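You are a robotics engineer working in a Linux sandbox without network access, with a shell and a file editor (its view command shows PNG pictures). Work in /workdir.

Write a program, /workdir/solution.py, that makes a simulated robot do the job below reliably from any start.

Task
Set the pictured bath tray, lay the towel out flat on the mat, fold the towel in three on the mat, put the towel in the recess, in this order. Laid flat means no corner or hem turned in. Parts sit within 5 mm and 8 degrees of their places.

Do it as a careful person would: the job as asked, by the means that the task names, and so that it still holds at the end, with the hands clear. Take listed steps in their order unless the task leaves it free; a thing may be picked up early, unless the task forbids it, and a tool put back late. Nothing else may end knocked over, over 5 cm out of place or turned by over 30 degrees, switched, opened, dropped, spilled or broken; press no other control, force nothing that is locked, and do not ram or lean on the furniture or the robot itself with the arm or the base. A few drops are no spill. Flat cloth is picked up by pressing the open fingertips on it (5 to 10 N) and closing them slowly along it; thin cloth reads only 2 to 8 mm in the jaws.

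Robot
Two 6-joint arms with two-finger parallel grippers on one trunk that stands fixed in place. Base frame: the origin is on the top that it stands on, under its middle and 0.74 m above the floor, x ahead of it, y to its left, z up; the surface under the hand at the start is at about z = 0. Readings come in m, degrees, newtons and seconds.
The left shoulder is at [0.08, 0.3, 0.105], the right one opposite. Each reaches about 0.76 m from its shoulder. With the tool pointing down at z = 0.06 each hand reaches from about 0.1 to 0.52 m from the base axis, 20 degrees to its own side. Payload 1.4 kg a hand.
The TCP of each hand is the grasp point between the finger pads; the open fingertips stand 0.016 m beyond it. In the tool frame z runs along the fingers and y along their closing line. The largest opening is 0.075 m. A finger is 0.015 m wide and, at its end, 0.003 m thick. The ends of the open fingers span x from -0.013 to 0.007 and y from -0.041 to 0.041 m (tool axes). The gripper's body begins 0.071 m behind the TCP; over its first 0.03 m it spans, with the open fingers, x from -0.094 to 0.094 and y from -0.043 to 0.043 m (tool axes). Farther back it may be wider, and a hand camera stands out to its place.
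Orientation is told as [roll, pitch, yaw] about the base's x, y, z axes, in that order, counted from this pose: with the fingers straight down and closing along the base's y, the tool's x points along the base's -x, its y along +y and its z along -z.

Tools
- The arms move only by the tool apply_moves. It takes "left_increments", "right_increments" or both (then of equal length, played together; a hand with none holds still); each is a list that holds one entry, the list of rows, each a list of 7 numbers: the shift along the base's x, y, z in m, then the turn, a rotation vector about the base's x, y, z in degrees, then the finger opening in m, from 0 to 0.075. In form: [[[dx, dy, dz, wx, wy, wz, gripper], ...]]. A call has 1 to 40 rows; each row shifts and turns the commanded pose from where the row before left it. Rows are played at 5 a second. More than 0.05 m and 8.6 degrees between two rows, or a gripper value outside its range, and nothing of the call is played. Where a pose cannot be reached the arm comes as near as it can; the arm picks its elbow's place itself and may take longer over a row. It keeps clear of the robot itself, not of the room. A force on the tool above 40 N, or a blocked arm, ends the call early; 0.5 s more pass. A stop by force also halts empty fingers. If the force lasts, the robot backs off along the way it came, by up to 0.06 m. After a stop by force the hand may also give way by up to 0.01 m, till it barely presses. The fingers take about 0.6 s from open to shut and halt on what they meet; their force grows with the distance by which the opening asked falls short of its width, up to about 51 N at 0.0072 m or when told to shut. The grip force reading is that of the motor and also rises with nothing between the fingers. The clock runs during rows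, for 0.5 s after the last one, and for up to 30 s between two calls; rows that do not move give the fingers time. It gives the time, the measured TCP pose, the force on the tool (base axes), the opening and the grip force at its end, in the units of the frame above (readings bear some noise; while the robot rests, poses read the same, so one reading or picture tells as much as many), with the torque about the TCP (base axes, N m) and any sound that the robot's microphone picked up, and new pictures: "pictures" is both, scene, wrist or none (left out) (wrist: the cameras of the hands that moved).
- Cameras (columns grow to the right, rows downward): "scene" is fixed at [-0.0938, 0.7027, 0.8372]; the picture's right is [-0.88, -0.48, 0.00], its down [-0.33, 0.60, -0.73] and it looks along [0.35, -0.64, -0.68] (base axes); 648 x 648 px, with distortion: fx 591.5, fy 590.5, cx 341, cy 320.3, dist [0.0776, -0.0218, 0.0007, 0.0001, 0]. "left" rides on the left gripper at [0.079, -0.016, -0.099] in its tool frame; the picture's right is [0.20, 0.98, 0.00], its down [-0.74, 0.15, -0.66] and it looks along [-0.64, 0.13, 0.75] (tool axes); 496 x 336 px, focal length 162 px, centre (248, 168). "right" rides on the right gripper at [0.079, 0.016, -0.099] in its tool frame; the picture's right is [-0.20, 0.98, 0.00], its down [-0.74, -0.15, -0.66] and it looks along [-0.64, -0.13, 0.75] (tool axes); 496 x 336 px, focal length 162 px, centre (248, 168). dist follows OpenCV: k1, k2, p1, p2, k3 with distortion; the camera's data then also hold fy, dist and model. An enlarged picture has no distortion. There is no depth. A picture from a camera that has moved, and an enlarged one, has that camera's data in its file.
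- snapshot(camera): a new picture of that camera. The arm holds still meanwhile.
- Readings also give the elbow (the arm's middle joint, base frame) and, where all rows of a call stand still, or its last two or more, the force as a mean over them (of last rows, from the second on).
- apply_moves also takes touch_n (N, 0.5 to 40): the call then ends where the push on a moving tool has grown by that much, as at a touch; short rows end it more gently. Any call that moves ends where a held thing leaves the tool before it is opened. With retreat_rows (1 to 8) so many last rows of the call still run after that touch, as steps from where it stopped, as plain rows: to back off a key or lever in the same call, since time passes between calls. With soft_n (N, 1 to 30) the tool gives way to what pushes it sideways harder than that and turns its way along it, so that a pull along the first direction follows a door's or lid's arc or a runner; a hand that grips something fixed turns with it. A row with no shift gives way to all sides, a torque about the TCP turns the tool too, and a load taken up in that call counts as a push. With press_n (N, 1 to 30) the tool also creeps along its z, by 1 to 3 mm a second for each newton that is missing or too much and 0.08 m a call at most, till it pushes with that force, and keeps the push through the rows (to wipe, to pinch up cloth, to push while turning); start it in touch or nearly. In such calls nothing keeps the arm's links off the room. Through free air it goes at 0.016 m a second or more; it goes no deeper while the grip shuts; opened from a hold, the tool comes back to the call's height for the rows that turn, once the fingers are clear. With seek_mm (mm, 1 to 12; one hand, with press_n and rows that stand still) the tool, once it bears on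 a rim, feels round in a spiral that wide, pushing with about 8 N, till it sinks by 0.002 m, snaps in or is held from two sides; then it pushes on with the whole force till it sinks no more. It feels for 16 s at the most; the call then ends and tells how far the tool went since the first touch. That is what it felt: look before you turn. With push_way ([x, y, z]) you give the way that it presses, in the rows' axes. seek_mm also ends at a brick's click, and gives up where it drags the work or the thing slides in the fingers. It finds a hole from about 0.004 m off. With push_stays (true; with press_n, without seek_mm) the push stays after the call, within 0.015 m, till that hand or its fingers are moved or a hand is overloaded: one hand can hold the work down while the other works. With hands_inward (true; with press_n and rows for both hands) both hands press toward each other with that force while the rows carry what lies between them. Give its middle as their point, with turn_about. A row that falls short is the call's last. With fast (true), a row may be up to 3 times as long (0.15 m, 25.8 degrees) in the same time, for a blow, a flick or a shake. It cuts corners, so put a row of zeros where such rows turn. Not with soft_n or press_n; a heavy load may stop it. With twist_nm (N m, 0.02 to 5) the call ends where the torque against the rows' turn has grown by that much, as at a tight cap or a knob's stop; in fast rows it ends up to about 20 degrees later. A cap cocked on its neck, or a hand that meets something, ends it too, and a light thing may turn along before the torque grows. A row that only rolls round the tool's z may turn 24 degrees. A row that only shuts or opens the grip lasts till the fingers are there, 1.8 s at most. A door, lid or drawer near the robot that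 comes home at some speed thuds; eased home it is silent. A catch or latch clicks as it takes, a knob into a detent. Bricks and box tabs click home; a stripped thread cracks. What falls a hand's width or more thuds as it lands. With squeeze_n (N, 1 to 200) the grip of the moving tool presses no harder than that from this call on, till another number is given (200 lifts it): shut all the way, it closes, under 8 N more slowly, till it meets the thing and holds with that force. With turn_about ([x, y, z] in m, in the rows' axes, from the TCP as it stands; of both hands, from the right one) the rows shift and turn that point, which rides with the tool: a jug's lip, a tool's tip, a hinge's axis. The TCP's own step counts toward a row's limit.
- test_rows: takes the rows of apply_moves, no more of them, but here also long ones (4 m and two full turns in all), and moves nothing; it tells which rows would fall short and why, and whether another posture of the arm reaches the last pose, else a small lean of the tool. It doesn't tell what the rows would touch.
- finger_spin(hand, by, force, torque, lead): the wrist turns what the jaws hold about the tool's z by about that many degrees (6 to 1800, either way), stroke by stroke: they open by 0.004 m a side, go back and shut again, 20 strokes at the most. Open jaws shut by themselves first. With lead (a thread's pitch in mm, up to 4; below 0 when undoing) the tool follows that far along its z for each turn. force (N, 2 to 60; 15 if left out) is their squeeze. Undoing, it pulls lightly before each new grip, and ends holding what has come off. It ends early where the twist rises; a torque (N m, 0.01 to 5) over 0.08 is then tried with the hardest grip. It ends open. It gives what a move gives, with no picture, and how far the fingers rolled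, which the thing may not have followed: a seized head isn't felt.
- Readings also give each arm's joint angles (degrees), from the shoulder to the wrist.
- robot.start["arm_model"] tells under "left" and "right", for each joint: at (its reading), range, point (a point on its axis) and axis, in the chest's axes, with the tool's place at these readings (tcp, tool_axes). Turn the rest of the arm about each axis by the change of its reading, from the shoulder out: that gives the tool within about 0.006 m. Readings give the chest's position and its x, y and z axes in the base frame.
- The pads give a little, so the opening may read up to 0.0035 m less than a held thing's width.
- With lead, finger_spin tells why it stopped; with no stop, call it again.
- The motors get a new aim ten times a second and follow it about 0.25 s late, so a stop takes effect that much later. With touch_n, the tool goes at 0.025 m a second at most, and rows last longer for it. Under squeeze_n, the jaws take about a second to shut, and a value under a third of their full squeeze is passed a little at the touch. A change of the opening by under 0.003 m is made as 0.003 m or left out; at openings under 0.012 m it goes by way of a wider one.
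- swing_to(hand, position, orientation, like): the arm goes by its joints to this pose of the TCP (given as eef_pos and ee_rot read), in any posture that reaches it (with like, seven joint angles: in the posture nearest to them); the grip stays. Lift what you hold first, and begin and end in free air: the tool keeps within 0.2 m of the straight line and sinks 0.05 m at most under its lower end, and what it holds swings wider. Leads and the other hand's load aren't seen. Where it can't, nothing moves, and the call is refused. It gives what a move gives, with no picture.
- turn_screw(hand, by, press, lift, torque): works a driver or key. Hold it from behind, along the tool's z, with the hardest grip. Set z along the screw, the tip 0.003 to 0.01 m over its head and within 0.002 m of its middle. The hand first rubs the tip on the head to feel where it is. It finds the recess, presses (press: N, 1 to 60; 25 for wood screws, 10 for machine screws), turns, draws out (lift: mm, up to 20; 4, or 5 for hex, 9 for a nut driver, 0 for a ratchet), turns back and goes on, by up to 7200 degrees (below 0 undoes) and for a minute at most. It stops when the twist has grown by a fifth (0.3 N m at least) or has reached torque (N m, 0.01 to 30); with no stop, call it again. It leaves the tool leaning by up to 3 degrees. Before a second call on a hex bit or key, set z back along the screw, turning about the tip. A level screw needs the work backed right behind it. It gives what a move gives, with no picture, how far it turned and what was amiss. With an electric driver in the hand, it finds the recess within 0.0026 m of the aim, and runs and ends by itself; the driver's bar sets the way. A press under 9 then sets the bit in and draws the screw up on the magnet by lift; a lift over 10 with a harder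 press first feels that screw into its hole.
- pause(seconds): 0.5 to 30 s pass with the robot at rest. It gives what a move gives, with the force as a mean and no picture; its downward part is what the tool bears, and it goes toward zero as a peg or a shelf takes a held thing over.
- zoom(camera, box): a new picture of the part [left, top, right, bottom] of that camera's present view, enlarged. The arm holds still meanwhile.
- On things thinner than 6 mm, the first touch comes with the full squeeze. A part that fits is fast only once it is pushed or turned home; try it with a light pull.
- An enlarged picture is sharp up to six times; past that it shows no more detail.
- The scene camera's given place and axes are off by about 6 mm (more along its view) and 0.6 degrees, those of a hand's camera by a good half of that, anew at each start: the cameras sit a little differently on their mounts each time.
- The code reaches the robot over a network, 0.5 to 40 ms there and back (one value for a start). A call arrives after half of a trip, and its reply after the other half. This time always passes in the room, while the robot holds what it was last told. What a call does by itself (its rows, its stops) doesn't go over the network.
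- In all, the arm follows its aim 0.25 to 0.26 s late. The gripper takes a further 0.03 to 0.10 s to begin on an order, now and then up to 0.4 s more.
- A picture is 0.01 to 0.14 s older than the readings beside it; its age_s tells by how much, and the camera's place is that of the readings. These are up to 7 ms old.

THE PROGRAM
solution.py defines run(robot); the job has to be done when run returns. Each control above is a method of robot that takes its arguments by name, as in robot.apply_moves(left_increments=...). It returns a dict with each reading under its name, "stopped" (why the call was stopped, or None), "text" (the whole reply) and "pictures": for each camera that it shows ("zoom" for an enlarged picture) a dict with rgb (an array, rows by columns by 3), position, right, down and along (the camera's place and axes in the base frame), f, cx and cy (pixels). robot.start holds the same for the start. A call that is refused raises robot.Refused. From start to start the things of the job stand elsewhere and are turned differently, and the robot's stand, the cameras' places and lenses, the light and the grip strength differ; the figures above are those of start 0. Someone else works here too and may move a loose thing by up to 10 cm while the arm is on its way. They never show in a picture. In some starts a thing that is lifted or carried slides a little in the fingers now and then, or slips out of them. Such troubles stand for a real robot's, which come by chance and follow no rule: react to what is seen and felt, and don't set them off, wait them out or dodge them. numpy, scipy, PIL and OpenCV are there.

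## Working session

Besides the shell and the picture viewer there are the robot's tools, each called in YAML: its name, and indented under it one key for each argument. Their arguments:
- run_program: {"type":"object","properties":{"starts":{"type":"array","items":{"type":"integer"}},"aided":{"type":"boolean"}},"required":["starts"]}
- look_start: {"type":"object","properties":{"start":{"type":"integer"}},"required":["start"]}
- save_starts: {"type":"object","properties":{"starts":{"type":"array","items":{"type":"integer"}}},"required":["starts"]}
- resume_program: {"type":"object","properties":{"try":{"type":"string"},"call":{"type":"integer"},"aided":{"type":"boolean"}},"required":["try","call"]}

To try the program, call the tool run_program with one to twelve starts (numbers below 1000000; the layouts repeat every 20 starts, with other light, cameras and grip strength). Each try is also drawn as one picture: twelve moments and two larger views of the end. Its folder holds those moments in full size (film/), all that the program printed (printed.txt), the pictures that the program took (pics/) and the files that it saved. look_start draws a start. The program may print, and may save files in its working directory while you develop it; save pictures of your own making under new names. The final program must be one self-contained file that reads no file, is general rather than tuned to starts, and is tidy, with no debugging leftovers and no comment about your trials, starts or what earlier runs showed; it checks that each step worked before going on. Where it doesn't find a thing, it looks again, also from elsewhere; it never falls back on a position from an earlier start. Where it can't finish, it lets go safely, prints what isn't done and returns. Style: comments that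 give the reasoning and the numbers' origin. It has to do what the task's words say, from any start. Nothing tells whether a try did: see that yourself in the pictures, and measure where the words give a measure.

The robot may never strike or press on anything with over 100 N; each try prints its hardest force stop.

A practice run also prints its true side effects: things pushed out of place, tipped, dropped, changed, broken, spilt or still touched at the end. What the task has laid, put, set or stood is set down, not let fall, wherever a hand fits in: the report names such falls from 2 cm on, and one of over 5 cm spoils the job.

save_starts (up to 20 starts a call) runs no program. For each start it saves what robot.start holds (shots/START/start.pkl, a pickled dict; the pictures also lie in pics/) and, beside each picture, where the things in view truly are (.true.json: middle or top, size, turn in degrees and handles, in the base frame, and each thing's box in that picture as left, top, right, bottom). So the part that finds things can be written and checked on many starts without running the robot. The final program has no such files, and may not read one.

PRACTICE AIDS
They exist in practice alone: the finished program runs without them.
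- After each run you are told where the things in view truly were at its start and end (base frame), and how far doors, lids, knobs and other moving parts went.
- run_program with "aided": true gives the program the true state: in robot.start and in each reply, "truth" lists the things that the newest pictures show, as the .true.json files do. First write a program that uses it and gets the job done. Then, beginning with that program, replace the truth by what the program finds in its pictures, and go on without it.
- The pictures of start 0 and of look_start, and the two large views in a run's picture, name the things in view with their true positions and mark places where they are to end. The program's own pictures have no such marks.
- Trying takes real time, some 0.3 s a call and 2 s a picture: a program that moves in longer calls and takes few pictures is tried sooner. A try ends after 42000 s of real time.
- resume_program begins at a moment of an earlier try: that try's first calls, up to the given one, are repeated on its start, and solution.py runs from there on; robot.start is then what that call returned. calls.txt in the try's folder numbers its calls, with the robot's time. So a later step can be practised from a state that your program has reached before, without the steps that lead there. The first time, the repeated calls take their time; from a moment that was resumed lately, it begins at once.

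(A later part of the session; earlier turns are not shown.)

```bash
cd /workdir; cat src/e_tray.py
```

```text
# ---------------------------------------------------------------- setting the tray

SURE = 0.85  # a score of `Thing.confirm` that the right thing nearly always passes
SQUEEZE = 12  # newtons: many times any part's weight, and gentle enough for the card tub
DISH_WALL = 0.004
# The height of each part's foot above that of what it sits in or on.
FLOOR = {"mouthwash": 0.008, "lotion": 0.008, "bath oil": 0.008, "tub": 0.012,
         "lid": 0.066, "dish": 0.016, "soap": 0.004}
# How high above its foot each part is held: the tall ones at the TCP, the flat ones at the
# fingertips, which then stay above the table and above the rim of what receives them.
HOLD_HEIGHT = {"mouthwash": 0.052, "lotion": 0.052, "bath oil": 0.052, "tub": 0.046,
               "lid": 0.004, "dish": 0.008, "soap": 0.011}

# Where a part is to stand, the height of the rim round that place, and what it rests on.
Place = collections.namedtuple("Place", "frame rim support")
# The hand's poses at a part and clear above it, and how wide the fingers stand in between.
Reach = collections.namedtuple("Reach", "cost tool hover opening width")


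def holds(thing):
    """Ways to hold a part, grouped by what stays the same when it is turned into its place.

    Each is the tool's pose in the part's frame; the fingers lean only about their closing line."""
    groups = {}
    for spin in range(0, 360, 12 if thing.round else 90):
        lengthwise = not thing.round and spin % 180 == 90
        width, middles = 2 * thing.half[0 if lengthwise else 1], [0.0]
        if width > 0.06:  # the dish is too long for the jaws, but its end walls can be pinched
            width, middles = DISH_WALL, (thing.half[0] - DISH_WALL / 2) * np.array([-1, 1])
        for tilt, middle in itertools.product(range(-56, 57, 7), middles):
            axes = tool_axes(spin * DEG, tilt * DEG)
            pad = [0, 0, 0] if thing.height > 0.04 else bearing_edge(tilt * DEG)
            hold = pose([middle, 0, HOLD_HEIGHT[thing.name]] - axes @ pad, axes)
            groups.setdefault((tilt, width, np.sign(middle * axes[0, 1])), []).append(hold)
    return groups


def strain(arm, q):
    """A cost for postures near a joint's limit or with the wrist turned far."""
    margins = np.minimum(q - arm.limits[:, 0], arm.limits[:, 1] - q)
    margins[2] = q[2] - 28 * DEG
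    return float(np.maximum(1 - margins / (15 * DEG), 0).sum() + abs(q[4] - 90 * DEG) / 3 + abs(q[5]) / 8)


def sits(thing, goal):
    """Whether a part is in its place, with a little to spare on the task's 5 mm and 8 degrees."""
    off = inverse(goal) @ thing.frame
    turn = 0.0 if thing.round else wrap(heading(off[:3, 0]), math.pi)
    return norm(off[:2, 3]) < 0.0045 and abs(off[2, 3]) < 0.004 and off[2, 2] > math.cos(6 * DEG) and abs(turn) < 7 * DEG


class TraySetter:
    """Finds the loose parts and puts each into its place with the arm on the tray's side."""

    def __init__(self, rig):
        self.rig, self.room = rig, rig.room
        self.arm = min(rig.arms, key=lambda arm: norm(arm.foot[:2] - rig.survey.tray[:2, 3]))
        self.parts = {thing.name: thing for thing in tray_parts()}
        self.placed, self.missed = [], []  # names of the parts that are in place, and of those that were moved
        self.held = self.grasp = self.width = None  # the part in the hand, its pose there, its width

    def seat(self, thing):
        """The place where a part belongs."""
        tray, floor = self.rig.survey.tray, FLOOR[thing.name]
        if thing.name in HOLE_X:
            return Place(tray @ pose([HOLE_X[thing.name], ROW_Y, floor]), TRAY_TOP, "tray")
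        if thing.name == "dish":
            return Place(tray @ flat_pose(POCKET_X, ROW_Y, 90 * DEG, floor), TRAY_TOP, "tray")
        base = self.parts["tub" if thing.name == "lid" else "dish"]
        if base.name not in self.placed:
            raise Trouble(f"the {thing.name} has no {base.name} to go on")
        x, y, _ = base.middle
        z = FLOOR[base.name]
        return Place(flat_pose(x, y, heading(base.frame[:3, 0]), z + floor), z + base.height, base.name)

    def parking(self, thing):
        """A free place on the table, in easy reach, at which to set a part down and take it anew."""
        spots = self.spots(wide=False)[::7]
        spots = spots[abs(np.linalg.norm(spots - self.arm.foot, axis=1) - 0.33) < 0.07]
        spot = max(spots, key=lambda spot: self.room.clearance(as_balls([spot + 0.01 * UP]), ("table", thing.name)))
        return Place(flat_pose(*spot[:2], self.arm.bearing(spot)), 0.0, "table")

    # -- finding

    def spots(self, wide):
        """Where loose parts may be: beside the tray, or else anywhere within the arm's reach."""
        tray, arm = self.rig.survey.tray, self.arm
        spots = apply(tray, table_grid((-0.36, 0.36), (-0.6, 0.3) if wide else (-0.42, -0.13), 0.006).reshape(-1, 3))
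        local, from_foot = apply(inverse(tray), spots), spots[:, :2] - arm.foot[:2]
        on_tray = (abs(local[:, :2]) < TRAY_HALF).all(axis=1)
        in_recess = (abs(local[:, :2] - [0, RECESS_Y]) < RECESS_HALF).all(axis=1)
        spots[:, 2] = np.select([in_recess, on_tray], [RECESS_FLOOR, TRAY_TOP])
        on_foot_plate = (abs(from_foot) < [0.06, 0.115]).all(axis=1)
        return spots[~on_foot_plate & (np.linalg.norm(from_foot, axis=1) < 0.72) & (card_clearance(spots, tray) > 0.01)]

    def take_stock(self, wanted):
        """Find the parts that are still loose, from new sides and farther round till `wanted` is sure."""
        loose = [name for name in ("lid", "mouthwash", "bath oil", "tub", "lotion", "soap", "dish")
                 if name not in self.placed]  # the most distinct ones first
        views = []
        for count in range(1, 12):
            spots = self.spots(wide=count > 7)
            if wanted.frame is not None and count <= 7:  # it can't be far from where it last was
                around = self.spots(wide=True)
                around = around[np.linalg.norm(around[:, :2] - wanted.middle[:2], axis=1) < 0.16]
                spots = around if count > 4 else np.unique(np.vstack([spots, around]).round(6), axis=0)
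            views.append(self.rig.look_at(self.arm, spots[::len(spots) // 70 + 1], 0.33, 70 * DEG, views[-3:]))
            if count < 3:
                continue
            found = {name: self.parts[name] for name in self.placed}
            for thing in (self.parts[name] for name in loose):
                frame, score = self.find(thing, views[-3:], spots, found.values())
                note('stock', count, thing.name, round(score, 2), err(self.rig, thing, frame))
                if score > SURE:
                    thing.frame, found[thing.name] = frame, thing
                elif thing is not wanted and thing.name in self.room.things and not self.gone(thing, views[-3:]):
                    found[thing.name] = thing
            self.room.things = found
            self.room.note_strangers(views[-3:], self.spots(wide=True))
            if len(found) == len(self.parts) or (wanted.name in found and count > 3):
                return
        raise Trouble(f"the {wanted.name} was not found")

    def find(self, thing, views, spots, others):
        """A part's best pose and score: where it last was, else upright, else fallen over, else leaning."""
        views = [view.without([other.corners() for other in others]) for view in views]
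        for other in others:
            spots = spots[other.distance(spots) > 0.012]
        best = thing.search(views, spots)
        if thing.frame is not None:
            frame, score = thing.confirm(thing.frame, views)
            if score > SURE and score > best[1] - 0.3:
                return frame, score
        if best[1] < SURE:
            best = max(best, thing.search(views, spots, fallen=True), key=lambda entry: entry[1])
        if best[1] < SURE and thing.frame is not None:
            best = max(best, thing.search_leaning(views), key=lambda entry: entry[1])
        return best

    def gone(self, thing, views):
        """Whether a part is missing from a place that the pictures show well."""
        views = [view.without([other.corners() for other in self.room.things.values() if other is not thing])
                 for view in views if norm(thing.middle - view.eye) < 0.4]
        return thing.match(thing.frame, views)[1] > 0.8 and thing.climb([thing.frame], views, 0.004)[1] < 0.12

    def inspect(self, thing, frame):
        """A whole and an enlarged picture of a part at about this pose; the rest is masked in the second."""
        view = self.rig.look(self.arm, [thing.corners(frame)])
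        close = self.rig.look_closer(self.arm, view, (thing.corners(frame)[::5, None] + 0.022 * BALL[::5]).reshape(-1, 3))
        distance = norm(apply(frame, thing.height / 2 * UP) - view.eye)
        return view, close.without([other.corners() for other in self.room.things.values()
                                    if other is not thing and norm(other.middle - view.eye) < distance - 0.03])

    # -- planning

    def reach(self, thing, frame, hold, width, near, inserting):
        """The best straight way between a hover and a hold on a part at this pose, or None."""
        rig, arm, tool = self.rig, self.arm, frame @ hold
        if abs(tool[2, 1]) > 0.15 or (inserting and arm.solve(shifted(tool, 0.035 * UP)) is None):
            return None
        load = [apply(inverse(hold), thing.skin)]
        rise = max(thing.corners(frame)[:, 2].max() + 0.02 - tips_of(tool)[2], 0.06)
        best = None
        for back in (UP, UP - tool[:3, 2], -tool[:3, 2])[:1 if tool[2, 2] < -0.99 else 3]:
            hover = shifted(tool, rise * back / max(back[2], 0.3))
            way = [arm.solve(between(tool, hover, share)) for share in (0, 0.35, 0.7, 1)]
            if any(q is None for q in way):
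                continue
            for slack, penalty in ((0.016, 0), (0.009, 0.4)) if inserting else ((0.03, 0), (0.018, 0.4)):
                opening = min(width + slack, FULL_OPEN)
                gap = min(rig.gap(arm, q, opening, load, near=(*near, thing.name)) for q in way)
                cost = (strain(arm, way[0]) + strain(arm, way[-1])) / 2 + 0.3 * (back is not UP)
                cost += 2.5 * max(1 - gap / 0.018, 0) ** 2 + penalty
                if gap > 0.002 and (best is None or cost < best.cost):
                    best = Reach(cost, tool, hover, opening, width)
                if gap > 0.015:
                    return best
        return best

    def best_reach(self, thing, options, width, near, inserting=False):
        """The cheapest reach among (pose of the part, hold) options; the least strained are tried first."""
        postures = [(self.arm.solve(frame @ hold, 4 * DEG), frame, hold) for frame, hold in options]
        ranked = sorted(((strain(self.arm, q), frame, hold) for q, frame, hold in postures if q is not None),
                        key=lambda entry: entry[0])
        best = None
        for least, frame, hold in ranked:
            if best and least > best.cost:
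                break
            reach = self.reach(thing, frame, hold, width, near, inserting)
            if reach and (best is None or reach.cost < best.cost):
                best = reach
        return best

    def plan_setting(self, thing, hold, width, place):
        step = 12 if thing.round or place.support == "table" else 180
        options = [(place.frame @ flat_pose(0, 0, turn * DEG), hold) for turn in range(0, 360, step)]
        return self.best_reach(thing, options, width, ("table", "tray", place.support), inserting=True)

    def plan_picking(self, thing, place):
        """The best reach for the part among those that can also set it down at the place, or None."""
        near = ("table",) if thing.corners()[:, 2].min() < 0.003 else ("table", "tray", "tub", "dish")
        least, best = math.inf, None
        for (tilt, width, _), group in sorted(holds(thing).items(), key=lambda entry: abs(entry[0][0])):
            # Upright fingers across the part's short side give the surest hold.
            cost = abs(tilt) / 45 + 0.5 * (width > 2 * thing.half[1]) + 2.0 * (width == DISH_WALL)
            picking = cost < least and self.best_reach(thing, [(thing.frame, hold) for hold in group], width, near)
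            if picking and cost + picking.cost < least:
                setting = self.plan_setting(thing, group[0], width, place)
                if setting and cost + picking.cost + setting.cost < least:
                    least, best = cost + picking.cost + setting.cost, picking
        return best

    # -- doing

    def holding(self):
        return self.held is not None and abs(self.arm.width - self.width) < min(0.006, 0.75 * self.width)

    def pick(self, thing, place):
        """Take a part, after a last look from above it, so that it can be set down at the place."""
        rig, arm = self.rig, self.arm
        for _ in range(3):
            reach = self.plan_picking(thing, place)
            if reach is None:
                raise Trouble(f"the {thing.name} is out of reach")
            note('pick plan', thing.name, round(reach.cost, 1), 'tilt', round(math.asin(-reach.tool[2, 0]) / DEG), reach.opening, place.support)
            rig.travel(arm, arm.solve(reach.hover), reach.opening, rest=1)
            view, close = self.inspect(thing, thing.frame)
            frame, score = thing.confirm(thing.climb([thing.frame], [close], 0.003)[0], [close])
            note('last look', view.fitted, round(score, 2), err(rig, thing, frame))
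            if score < 0.8 * SURE:
                raise Trouble(f"the {thing.name} is no longer where it was")
            for other in self.room.things.values():  # a part that has been moved may now be in the way
                if other.name not in (thing.name, *self.placed, *self.missed) and self.gone(other, [view]):
                    self.missed.append(other.name)
                    raise Trouble(f"the {other.name} is no longer where it was")
            change, thing.frame = frame @ inverse(thing.frame), frame
            if thing.round and frame[2, 2] > 0.9:  # its turn means nothing
                change = pose(frame[:3, 3] - (inverse(change) @ frame)[:3, 3])
            tool, hover = change @ reach.tool, change @ reach.hover
            if norm(tool[:3, 3] - reach.tool[:3, 3]) < 0.012:
                break
        # The picture tells where the hand truly is; the moves are made relative to that.
        local = arm.camera() @ inverse(view.frame)
        aim, tool, hover = apply(inverse(frame), tool[:3, 3]), local @ tool, local @ hover
        rig.slide({arm: between(hover, tool, 0.25)})
        rig.slide({arm: tool}, step=0.018)
        rig.settle({arm: tool}, 0.0015)
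        grasp = inverse(arm.hand()) @ local @ frame
        rig.set_grip({arm: 0.0}, rest=2, squeeze_n=SQUEEZE)
        grasp[1, 3] -= apply(grasp, aim)[1]  # the fingers centre what they grip
        self.held, self.grasp, self.width = thing, grasp, reach.width
        del self.room.things[thing.name]
        note('gripped', arm.width, reach.width, err(rig, thing, thing.frame))
        if not self.holding():
            self.let_go(reach.opening, hover)
            raise Trouble(f"the fingers missed the {thing.name}")
        rig.slide({arm: between(tool, hover, min(1.0, 0.04 / (hover[2, 3] - tool[2, 3])))}, step=0.02)

    def let_go(self, opening, hover):
        self.held = None
        self.rig.set_grip({self.arm: opening}, rest=1)
        self.rig.slide({self.arm: hover}, step=0.022)

    def track(self):
        """Refit the held part's pose in the hand. Returns what turns a true pose into one for the arm's model."""
        arm, thing = self.arm, self.held
        if not self.holding():
            raise Trouble(f"the {thing.name} has slipped out of the fingers")
        view, close = self.inspect(thing, arm.hand() @ self.grasp)
        close.hidden[:] = 0  # the fingers' masks would hide the part's sides, which tell the most
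        local = arm.camera() @ inverse(view.frame)
        hand = inverse(local) @ arm.hand()
        # Between flat pads it can only slide along them and turn about the closing line.
        expected, axes = hand @ self.grasp, hand[:3, :3][:, [0, 2, 1]]
        frame, share = thing.fit(expected, [close], [0.0015, 0.0015, 0.002, DEG, DEG, 1.5 * DEG], axes)
        note('held', view.fitted, round(share, 2), 'at', (frame[:3, 3] * 1000).round(1), err(self.rig, thing, frame))
        if share < 0.62:
            slid, slid_share = thing.search_slid(expected, close, hand)
            note('   wide', round(slid_share, 2), ((slid - frame)[:3, 3] * 1000).round(1), err(self.rig, thing, slid))
            if slid_share > share + 0.13:
                frame, share = slid, slid_share
        thing.frame = frame if share > 0.3 else expected
        self.grasp = inverse(hand) @ thing.frame
        return local

    def carry_over(self, place):
        """Bring the held part above the place. Returns the reach, and the pose that the part is to get."""
        rig, arm, thing = self.rig, self.arm, self.held
        reach = self.plan_setting(thing, inverse(self.grasp), self.width, place)
        if reach is None:
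            raise Trouble(f"the {thing.name} cannot be brought to its place as it is held")
        goal = arm.solve(shifted(reach.tool, (place.rim - place.frame[2, 3] + 0.016) * UP))
        rig.travel(arm, goal, rest=1, load=[apply(self.grasp, thing.skin)], near=("table",))
        return reach, reach.tool @ self.grasp

    def set_down(self, place):
        """Lower the held part into its place, looking at it between the moves, and let go."""
        rig, arm, thing = self.rig, self.arm, self.held
        depth = place.rim - place.frame[2, 3]
        probe = min(depth, 0.007)  # shallow enough not to tip a part that lands on the rim
        # After a miss the aim is moved, first along the line of sight, where pictures are least sure.
        nudges = [np.array(nudge) * 0.0025 for nudge in ((0, 0), (1, 0), (-1, 0), (0, 1), (0, -1))]
        reach, local, aimed = None, self.track(), 0
        for _ in range(24):
            if reach is None or norm((goal @ inverse(self.grasp) - reach.tool)[:3]) > 0.2:  # it has turned in the hand
                reach, goal = self.carry_over(place)
                local, aimed = self.track(), 0
                continue
            sight = unit((goal[:3, 3] - arm.camera()[:3, 3]) * [1, 1, 0])
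            tool = local @ shifted(goal, nudges[0] @ [sight, np.cross(UP, sight)]) @ inverse(self.grasp)
            over = shifted(tool, (depth + 0.003) * UP)
            if norm((arm.hand() - over)[:3, 3]) > 0.003 and aimed < 3:
                rig.slide({arm: over}, step=0.01)
                rig.settle({arm: over}, 0.0008)
                local, aimed = self.track(), aimed + 1
                continue
            rig.settle({arm: over}, 0.001)
            rig.slide({arm: shifted(tool, (depth - probe) * UP)}, step=0.005, rest=1)
            local = self.track()
            note('probe', ((thing.frame[:3, 3] - goal[:3, 3]) * 1000).round(1), round((arm.hand() - tool)[2, 3] * 1000, 1), depth - probe, LOG[-3][2].get('right_ft_force'))
            if thing.frame[2, 3] < place.rim - probe + 0.004 and thing.frame[2, 2] > math.cos(7 * DEG):
                rig.slide({arm: shifted(arm.hand(), (goal[2, 3] - thing.frame[2, 3] - 0.001) * UP)}, step=0.005, rest=1)
                note('down', round((arm.hand() - tool)[2, 3] * 1000, 1), LOG[-1][2].get('right_ft_force'))
                thing.frame = inverse(local) @ arm.hand() @ self.grasp
                return self.let_go(reach.opening, shifted(arm.hand(), (reach.hover - reach.tool)[:3, 3]))
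            rig.slide({arm: shifted(arm.hand(), 0.016 * UP)}, step=0.01)
            local, aimed, nudges = self.track(), 0, nudges[1:]
            if not nudges:
                break
        raise Trouble(f"the {thing.name} does not go into its place")

    def check(self, thing, goal):
        """Measure where a part has come to rest; if it can't be seen there, it stays unknown."""
        _, close = self.inspect(thing, goal)
        fits = [thing.fit(goal, [close], [0.0015, 0.0015, 0.002, 1.5 * DEG, 1.5 * DEG, 3 * DEG]),
                thing.fit(thing.frame, [close], [0.003, 0.003, 0.004, 5 * DEG, 5 * DEG, 5 * DEG])]
        frame, share = fits[fits[1][1] > fits[0][1] + 0.13]
        score = share + thing.match(frame, [close])[0]
        note('CHECK', thing.name, round(score, 2), np.round([fits[0][1], fits[1][1]], 2), ((frame[:3, 3] - goal[:3, 3]) * 1000).round(1), err(self.rig, thing, frame), TRUTH.get(NAMES[thing.name], {}).get('centre'))
        if score > 0.7 * SURE:
            thing.frame, self.room.things[thing.name] = frame, thing

    def free_hand(self):
        """After trouble: set down whatever is still held, as low as it can go, and raise the hand."""
        rig, arm, thing = self.rig, self.arm, self.held
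        if self.holding():
            with excused():
                return self.set_down(self.parking(thing))
        if self.holding():
            skin = apply(arm.hand() @ self.grasp, thing.skin)
            drop = next(z for z in np.arange(0, 1, 0.002) if self.room.clearance(as_balls(skin - z * UP)) < 0.001)
            with excused():
                rig.sweep({arm: [shifted(arm.hand(), -drop * UP)]}, step=0.01)
            thing.frame = arm.hand() @ self.grasp
        opening = max(arm.grip, min(self.width + 0.016, FULL_OPEN)) if thing else arm.grip
        self.held = None
        with excused():
            rig.set_grip({arm: opening}, rest=1)
            rig.sweep({arm: [shifted(arm.hand(), max(0.13 - arm.hand()[2, 3], 0.01) * UP)]}, step=0.022)

    def put(self, thing):
        """Put a part into its place, starting over from a new look whenever something goes wrong."""
        for attempts_left in range(8, -1, -1):
            place = self.seat(thing)
            if thing.name not in self.room.things:
                self.take_stock(thing)
            if sits(thing, place.frame):
                return self.placed.append(thing.name)
            if attempts_left == 0:
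                raise Trouble(f"the {thing.name} could not be put in its place")
            try:
                if self.plan_picking(thing, place) is None:
                    place = self.parking(thing)
                self.pick(thing, place)
                self.set_down(place)
                self.check(thing, thing.frame if place.support == "table" else place.frame)
            except Trouble as trouble:
                print(f"Trying again: {trouble}.")
                note('TROUBLE', trouble)
                self.room.things.pop(thing.name, None)
                self.free_hand()

    def missing(self):
        return [thing for thing in self.parts.values() if thing.name not in self.placed]

    def review(self):
        """Look along the parts that were put in, and strike off those that are no longer there."""
        things, views = [self.parts[name] for name in self.placed], []
        for _ in range(3 if things else 0):
            views.append(self.rig.look_at(self.arm, np.array([thing.middle for thing in things]), 0.2, 50 * DEG, views))
        for thing in things:
            frame, score = thing.confirm(thing.frame, [view.without([o.corners() for o in things if o is not thing]) for view in views])
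            note('review', thing.name, round(score, 2), ((frame - thing.frame)[:3, 3] * 1000).round(1), err(self.rig, thing, frame))
            if self.gone(thing, views):
                note('GONE', thing.name)
                self.placed.remove(thing.name)
                del self.room.things[thing.name]
```

```bash
cd /workdir; sed -n 1,330p src/f_towel.py
```

```text
# ---------------------------------------------------------------- seeing the towel

TOWEL = 0.295  # its side, as measured on the mat
CLOTH = 0.004  # its thickness

# A corner of the outline: its place, its number along the outline, its angle, the ways of
# the two edges that leave it, and how likely it is a corner of the towel itself.
Corner = collections.namedtuple("Corner", "place index angle edges trust")


class Outline:
    """The towel's outline at height z, from pictures taken from above."""

    CELL, STEP = 0.001, 0.002  # the sizes of the map's cells and of the steps along the outline

    def __init__(self, looks, mat, z):
        """`looks` are pairs of a whole picture and an enlargement of it."""
        self.z, grid = z, table_grid((0.0, 0.8), (-0.4, 0.85), self.CELL) + z * UP
        on_strip = apply(inverse(mat), grid)[..., 0] < -MAT_HALF - 0.005
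        blue = np.full(grid.shape[:2], np.nan)
        for views in looks:
            seen = np.full(grid.shape[:2], np.nan)
            for view in views:
                pixels = view.project(grid)
                shown = view.shows(pixels)
                towel, light = (view.sample(pixels, view.looks(look)) for look in (like_towel, lightness))
                # The strip that the robot stands on is as blue as the towel, but darker by a third or more.
                sure = light[shown & ~on_strip & (towel > 0.5)]
                towel *= ~on_strip | (light > (np.median(sure) if len(sure) else 0.0) - 0.22)
                seen = np.where(shown, towel, seen)
            blue = np.fmin(blue, seen)  # what stands up spreads in each picture, but to different sides
        mask = cv2.morphologyEx((blue > 0.5).astype(np.uint8), cv2.MORPH_OPEN, np.ones((3, 3)))
        mask = cv2.morphologyEx(mask, cv2.MORPH_CLOSE, np.ones((5, 5)))
        patches = cv2.connectedComponents(mask)[1]
        largest = np.bincount(patches[~on_strip & (mask > 0)], minlength=1).argmax()
        contours, _ = cv2.findContours(mask * (patches == largest), cv2.RETR_EXTERNAL, cv2.CHAIN_APPROX_NONE)
        contour = max(contours, key=cv2.contourArea, default=np.zeros((1, 1, 2), np.int32))
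        self.area = cv2.contourArea(contour) * self.CELL ** 2
        self.found = self.area > 0.003
        if self.found:
            columns, rows = contour[:, 0].T
            unseen = cv2.dilate(np.isnan(blue).astype(np.uint8), np.ones((7, 7)))
            self.cut = grid[rows, columns][unseen[rows, columns] > 0] * [1, 1, 0]  # where only the sight of it ends
            self.whole = len(self.cut) < 10
            points = ndimage.gaussian_filter1d(grid[rows, columns] * [1, 1, 0], 1.5, axis=0, mode="wrap")
            anticlockwise = np.cross(points, np.roll(points, -1, axis=0))[:, 2].sum() > 0
            self.points = along_outline(points if anticlockwise else points[::-1], self.STEP)[0]
            moments = cv2.moments(contour)
            self.middle = grid[round(moments["m01"] / moments["m00"]), round(moments["m10"] / moments["m00"])] * [1, 1, 0]
            self.fit_box(heading(mat[:3, 0]))

    def fit_box(self, yaw):
        """The smallest rectangle round it, with its x axis nearest to this heading."""
        turn = wrap(cv2.minAreaRect((1000 * self.points[:, :2]).astype(np.float32))[2] * DEG - yaw, 90 * DEG)
        local = self.points @ rot((yaw + turn) * UP)
        low, high = local.min(axis=0), local.max(axis=0)
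        self.box = flat_pose(0, 0, yaw + turn) @ pose((low + high) / 2)
        self.size = (high - low)[:2]
        self.fill = self.area / self.size.prod()
        self.quad = {signs: self.square_corner(signs) for signs in itertools.product((-1, 1), repeat=2)}
        self.blunt = cdist(list(self.quad.values()), self.points).min(axis=1).max()  # a corner turned in shows here
        self.shortest = min(norm(self.quad[x, y] - self.quad[-y, x]) for x, y in self.quad)  # and a wrinkled hem here

    def square_corner(self, signs):
        """Where the two edges meet that run toward a corner of the box, each fitted from 1.5 to 6 cm off."""
        local = apply(inverse(self.box), self.points)[:, :2] * signs
        tip = local[local.sum(axis=1).argmax()]
        lines = []
        for axis in (0, 1):
            back, aside = (tip - local)[:, 1 - axis], abs(tip - local)[:, axis]
            edge = local[(back > 0.015) & (back < 0.06) & (aside < 0.012 + 0.5 * back)]
            lines.append(np.polyfit(edge[:, 1 - axis], edge[:, axis], 1) if len(edge) > 5 else (0, tip[axis]))
        (a, b), (c, d) = lines
        return apply(self.box, [*(np.linalg.solve([[1, -a], [-c, 1]], [b, d]) * signs), 0])

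    def stretch(self, first, count):
        """So many steps of the outline from a point on; backward if negative."""
        return self.points[(first + np.sign(count) * np.arange(abs(count) + 1)) % len(self.points)]

    def corners(self):
        """Where the outline turns outward by more than 50 degrees within 2 cm."""
        back, ahead = (np.roll(self.points, k, axis=0) - self.points for k in (10, -10))
        angles = (np.arctan2(back[:, 1], back[:, 0]) - np.arctan2(ahead[:, 1], ahead[:, 0])) % (2 * math.pi)
        corners = []
        for k in np.flatnonzero((angles == ndimage.minimum_filter1d(angles, 21, mode="wrap")) & (angles < 130 * DEG)):
            sides = [self.stretch(k, count) for count in (25, -25)]
            edges = [unit(side[17] - side[3]) for side in sides]
            angle = math.acos(edges[0] @ edges[1])
            # A real corner is square with straight hems where it lies flat, and pointed where it curls.
            square = math.exp(-((angle / DEG - 87) / 16) ** 2 - (max(map(bow, sides)) / 0.005) ** 2)
            trust = max(square, np.interp(angle / DEG, (60, 95, 125), (0.65, 0.45, 0.15)))
            seen = cdist([self.points[k]], self.cut).min(initial=1) > 0.006
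            corners.append(Corner(self.points[k], k, angle, edges, trust if seen else 0.1))
        return corners

    def hem(self, one, other):
        """The shorter stretch of outline between two corners."""
        return self.stretch(one.index, round(wrap(other.index - one.index, len(self.points))))

    def hem_corner(self, signs):
        """A corner of a towel that lies about square."""
        place = self.quad[signs]
        edges = [unit(self.quad[other] - place) for other in ((-signs[0], signs[1]), (signs[0], -signs[1]))]
        return Corner(place, None, 90 * DEG, edges, 1.0)

    def agrees(self, view):
        """Whether a picture shows the towel's edge about where the outline has it; deep shade hides much of it."""
        inward = np.cross(UP, np.gradient(self.points, axis=0)) / self.STEP
        inner, outer = (view.project(self.points + side * 0.01 * inward + self.z * UP) for side in (1, -1))
        shown = view.shows(inner) & view.shows(outer) & (view.depth(self.points) > 0.05)
        inside, outside = (view.sample(pixels, view.looks(like_towel))[shown] > 0.5 for pixels in (inner, outer))
        return shown.sum() < 60 or np.mean(inside & ~outside) > 0.25


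def bow(points):
    """How far a line of points strays from the straight line between its ends."""
    return abs(np.cross(unit(points[-1] - points[0]), points - points[0])[:, 2]).max()


# ---------------------------------------------------------------- pinching the towel

PINCH = 0.034  # the opening from which the fingers gather a ridge of cloth
RIDGE = 0.006  # what that ridge then reads
DOWN = [0, 0, -1]
# Out of the cameras' way, with the hands above all that stands on the table (degrees).
REST = {"left": (-35, -15, 90, 80, 90, 0), "right": (0, -15, 90, 80, 90, 0)}

# A way to pinch: its cost, the spot between the fingertips, the heading of the closing line,
# the opening, and how steeply the closing line rises along its heading.
Pinch = collections.namedtuple("Pinch", "cost spot closing opening slope", defaults=[0.0])


def corner_pinches(corner, toward, opening):
    """Ways to pinch a corner, the hem toward this place being the one that is to be held.

    Flat cloth buckles best when the fingers close along a hem; a curled point is gripped across."""
    hem, side = sorted(corner.edges, key=lambda edge: -edge @ (toward - corner.place))
    if corner.angle < 68 * DEG:
        middle = unit(hem + side)
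        spot = corner.place + np.clip(0.012 / math.tan(corner.angle / 2), 0.022, 0.036) * opening / PINCH * middle
        return [Pinch(0.0, spot, heading(middle) + 90 * DEG, opening), Pinch(0.9, spot, heading(middle), opening)]
    return [Pinch(cost, corner.place + (opening / 2 + 0.005) * along + 0.015 * other, heading(along), opening)
            for cost, along, other in ((0.0, hem, side), (0.5, side, hem))]


def yaw_of(tool):
    """The yaw of a tool whose closing line is about level."""
    return heading(tool[:3, 1]) - 90 * DEG


def upright(tool, z, shift=0.0):
    """The tool with its fingers straight down, and their tips shifted and at this height."""
    return tips_at((tips_of(tool) + shift) * [1, 1, 0] + z * UP, tool_axes(yaw_of(tool)))


class ClothHands:
    """Both hands' ways of looking at cloth, pinching it, carrying it and letting it go.

    A plan is {arm: (pose, pinch)}. A stage is {arm: pose}, and stages are passed in their order."""

    def __init__(self, rig):
        self.rig, self.mat = rig, rig.survey.mat
        self.arms = self.left, self.right = rig.arms
        self.sides = {self.left: 1, self.right: -1}
        self.expected = apply(self.mat, [0, 2 * MAT_HALF, 0])  # where to look first: beside the mat
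        self.misses, self.doubted = 0, False
        self.last, self.failed = [], []  # the poses of the last pinch, and of those that led to trouble

    @property
    def opening(self):
        """After a miss, every other pinch gathers more cloth."""
        return PINCH if self.misses % 2 == 0 else 0.048

    def rest(self, arm):
        return np.radians(REST[arm.name])

    def floor(self, place):
        """The height of what the cloth lies on at a place."""
        local = apply(inverse(self.rig.survey.tray), place)[:2]
        if (abs(local - [0, RECESS_Y]) < RECESS_HALF - 0.012).all():
            return RECESS_FLOOR
        return TRAY_TOP if (abs(local) < TRAY_HALF + 0.012).all() else 0.0

    def look(self, z=CLOTH):
        """The towel's outline. It looks again from other sides while a part is hidden, and elsewhere if it sees none."""
        rig, arm = self.rig, self.left
        places = [apply(self.mat, place) for place in ([0, 0, 0], [0, 0.45, 0], [0, -0.25, 0], [-0.15, 0.2, 0], [0.1, 0.6, 0])]
        covers = [apply(rig.survey.tray, CARD), *(thing.corners() for thing in rig.room.things.values())]
        if abs(self.right.q - self.rest(self.right)).max() > 3 * DEG:
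            rig.travel(self.right, self.rest(self.right))
        looks = []
        for _ in range(10):
            rim = rectangle((0, 0), (0.17, 0.17), 0.0, 0.085, 0.0)[:, :3]
            view = rig.look_at(arm, self.expected + rim, 0.42, 85 * DEG, [view for view, _ in looks])
            looks.append([each.without(covers) for each in (view, rig.look_closer(arm, view, self.expected + 1.15 * rim))])
            outline = Outline(looks, rig.survey.mat, z)
            if outline.found:
                self.expected = outline.middle
                if outline.whole or len(looks) == 3:
                    note('TOWEL', view.fitted, len(looks), outline.whole, round(outline.area / TOWEL ** 2, 3), 'size', outline.size, 'fill', round(outline.fill, 3), 'blunt', round(outline.blunt, 4), 'short', round(outline.shortest, 3), 'at', outline.box[:2, 3], round(heading(outline.box[:3, 0]) / DEG), towel_truth(rig))
                    return outline
            elif places:
                self.expected, looks = places.pop(0), []
        raise Trouble("the towel was not found")

    # -- planning

    def pinch_poses(self, arm, pinches):
        """(cost, pose, pinch) for the ways in which an arm can do these pinches, the cheapest first.

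        Both fingertips must bear on the table, so the hand leans only about its closing line."""
        options = []
        for pinch, side, off in itertools.product(pinches, (-90, 90), (0, -12, 12, -24, 24)):
            for tilt in sorted(range(-44, 45, 4), key=abs):
                axes = tool_axes(pinch.closing + (side + off) * DEG, tilt * DEG)
                axes = rot(pinch.slope * level(pinch.closing - 90 * DEG)) @ axes
                tool = pose(pinch.spot + self.floor(pinch.spot) * UP - axes @ bearing_edge(tilt * DEG), axes)
                low, high = (arm.solve(shifted(tool, z * UP), 5 * DEG) for z in (-0.01, 0.03))
                if low is not None and high is not None and min(arm.own_gap(low), arm.own_gap(high)) > 0.003:
                    if self.rig.gap(arm, high, pinch.opening, beside=self.rest(self.rig.other(arm))) > 0.003:
                        repeats = sum(norm((tool - old)[:3] * [1, 1, 1, 10]) < 0.4 for old in self.failed)
                        cost = pinch.cost + abs(off) / 30 + (tilt / 35) ** 2 + strain(arm, low) / 2 + repeats
                        options.append((cost, tool, pinch))
                    break
        return sorted(options, key=lambda option: option[0])

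    def clear(self, stages):
        """Whether the arms reach all these stages, and keep clear of the room and of each other there."""
        for stage in stages:
            postures = {arm: leaning(arm, tool) for arm, tool in stage.items()}
            if any(q is None for q in postures.values()):
                return False
            for arm, q in postures.items():
                other = self.rig.other(arm)
                near = ("table", "tray") if self.floor(tips_of(stage[arm])) else ("table",)
                if self.rig.gap(arm, q, PINCH, beside=postures.get(other, self.rest(other)), near=near) < 0:
                    return False
        return True

    def plan(self, pinches, judge):
        """The cheapest way for the hands to do one of their pinches {arm: pinches} and go on from there.

        judge(tools) gives the cost of going on, and its stages. Returns cost and plan, or infinity and None."""
        ranked = []
        for options in itertools.product(*(self.pinch_poses(arm, pinches[arm])[:12] for arm in pinches)):
            tools = {arm: option[1] for arm, option in zip(pinches, options)}
            cost, later = judge(tools)
            hovers = {arm: shifted(tool, 0.1 * UP) for arm, tool in tools.items()}
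            ranked.append((cost + sum(option[0] for option in options), options, [tools, hovers, *later[::-1]]))
        for cost, options, stages in sorted(ranked, key=lambda entry: entry[0])[:40]:
            if self.clear(stages):
                return cost, {arm: option[1:] for arm, option in zip(pinches, options)}
        return math.inf, None

    # -- doing

    @staticmethod
    def giving_way(tools, gathered):
        """How far each of two hands has to shift as it closes, so that its inner finger stays put."""
        middle = np.mean([tips_of(tool) for tool in tools.values()], axis=0)
        return {arm: gathered[arm] / 2 * (unit(middle - tips_of(tool)) @ tool[:3, 1]) * tool[:3, 1]
                for arm, tool in tools.items()}

    def stroke(self, shifts, widths, **options):
        """Work the fingers through these openings {arm: five of them} while the hands shift."""
        paths = {arm: [straight(arm, shifted(arm.hand(), shift))(share) for share in np.linspace(0.2, 1, 5)]
                 for arm, shift in shifts.items()}
        self.rig.move({arm: [q for q in path if q is not None] for arm, path in paths.items()}, widths, **options)

    def pinch(self, plan, outline):
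        """Pinch up the cloth as planned. Returns the hands' poses."""
        rig, tools = self.rig, {arm: tool for arm, (tool, _) in plan.items()}
        self.last = list(tools.values())
        note('pinch', {a.name: (p.spot[:2], round(yaw_of(T) / DEG), round(math.acos(-T[2, 2]) / DEG), p.cost, p.opening) for a, (T, p) in plan.items()})
        rig.travel_together({arm: leaning(arm, shifted(tools[arm], 0.1 * UP)) if arm in plan else self.rest(arm)
                             for arm in self.arms})
        rig.set_grip({arm: pinch.opening for arm, (_, pinch) in plan.items()})
        # A fresh overview has just confirmed a towel that was doubted, so it is not doubted twice running.
        self.doubted = not any([outline.agrees(rig.look(arm)) for arm in plan]) and not self.doubted
        if self.doubted:
            self.last = []
            raise Trouble("the towel is no longer where it was")
        rig.sweep({arm: [shifted(tool, 0.03 * UP)] for arm, tool in tools.items()})
        low = {arm: shifted(tool, (outline.z + 0.007) * UP) for arm, tool in tools.items()}
        rig.slide(low)
        rig.settle(low, 0.002)
        rig.move({arm: [] for arm in plan}, rest=9, press_n=7, push_way=DOWN)
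        state(rig, 'pressed')
        self.stroke(self.giving_way(tools, {arm: pinch.opening - RIDGE for arm, (_, pinch) in plan.items()}),
                    {arm: np.linspace(0.8, 0, 5) * pinch.opening for arm, (_, pinch) in plan.items()},
                    squeeze_n=200, press_n=7, push_way=DOWN)
        state(rig, 'shut')
        self.check_hold(plan)
        return {arm: tips_at(tips_of(arm.hand()), tool[:3, :3]) for arm, tool in tools.items()}

    def check_hold(self, arms):
        if min(arm.width for arm in arms) < 0.0015:
            self.misses += 1
            raise Trouble("the fingers have no hold on the towel")

    def haul(self, stages, step=0.025):
        """Pass the stages with the cloth in the fingers."""
        self.rig.sweep({arm: [stage[arm] for stage in stages] for arm in stages[0]}, step)
        self.check_hold(stages[0])

    def release(self, plan, stage, smooth=False):
        """Let go at this stage, giving the cloth back the room that the pinch took, and rise.

        To smooth it, the fingers bear on it lightly as they open, which undoes the pinch's ridge."""
        rig, press = self.rig, {"press_n": 4, "push_way": DOWN} if smooth else {}
        rig.settle({arm: arm.hand(leaning(arm, tool)) for arm, tool in stage.items()}, 0.002)
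        if smooth:
            rig.move({arm: [] for arm in plan}, rest=4, **press)
        state(rig, 'down')
        widths = {arm: np.linspace(RIDGE, pinch.opening + 0.005 * smooth, 6)[1:] for arm, (_, pinch) in plan.items()}
        self.stroke(self.giving_way({arm: arm.hand() for arm in plan}, {arm: RIDGE - widths[arm][-1] for arm in plan}),
                    widths, **press)
        state(rig, 'released')
        self.rise(plan)

    def rise(self, arms):
        self.rig.sweep({arm: [shifted(arm.hand(), (z - tips_of(arm.hand())[2]) * UP) for z in (0.06, 0.12)] for arm in arms})

    def recover(self, trouble):
        print(f"Trying again: {trouble}.")
        note('TROUBLE', trouble)
        self.failed, self.last = self.failed[-6:] + self.last, []
        self.let_go()
```

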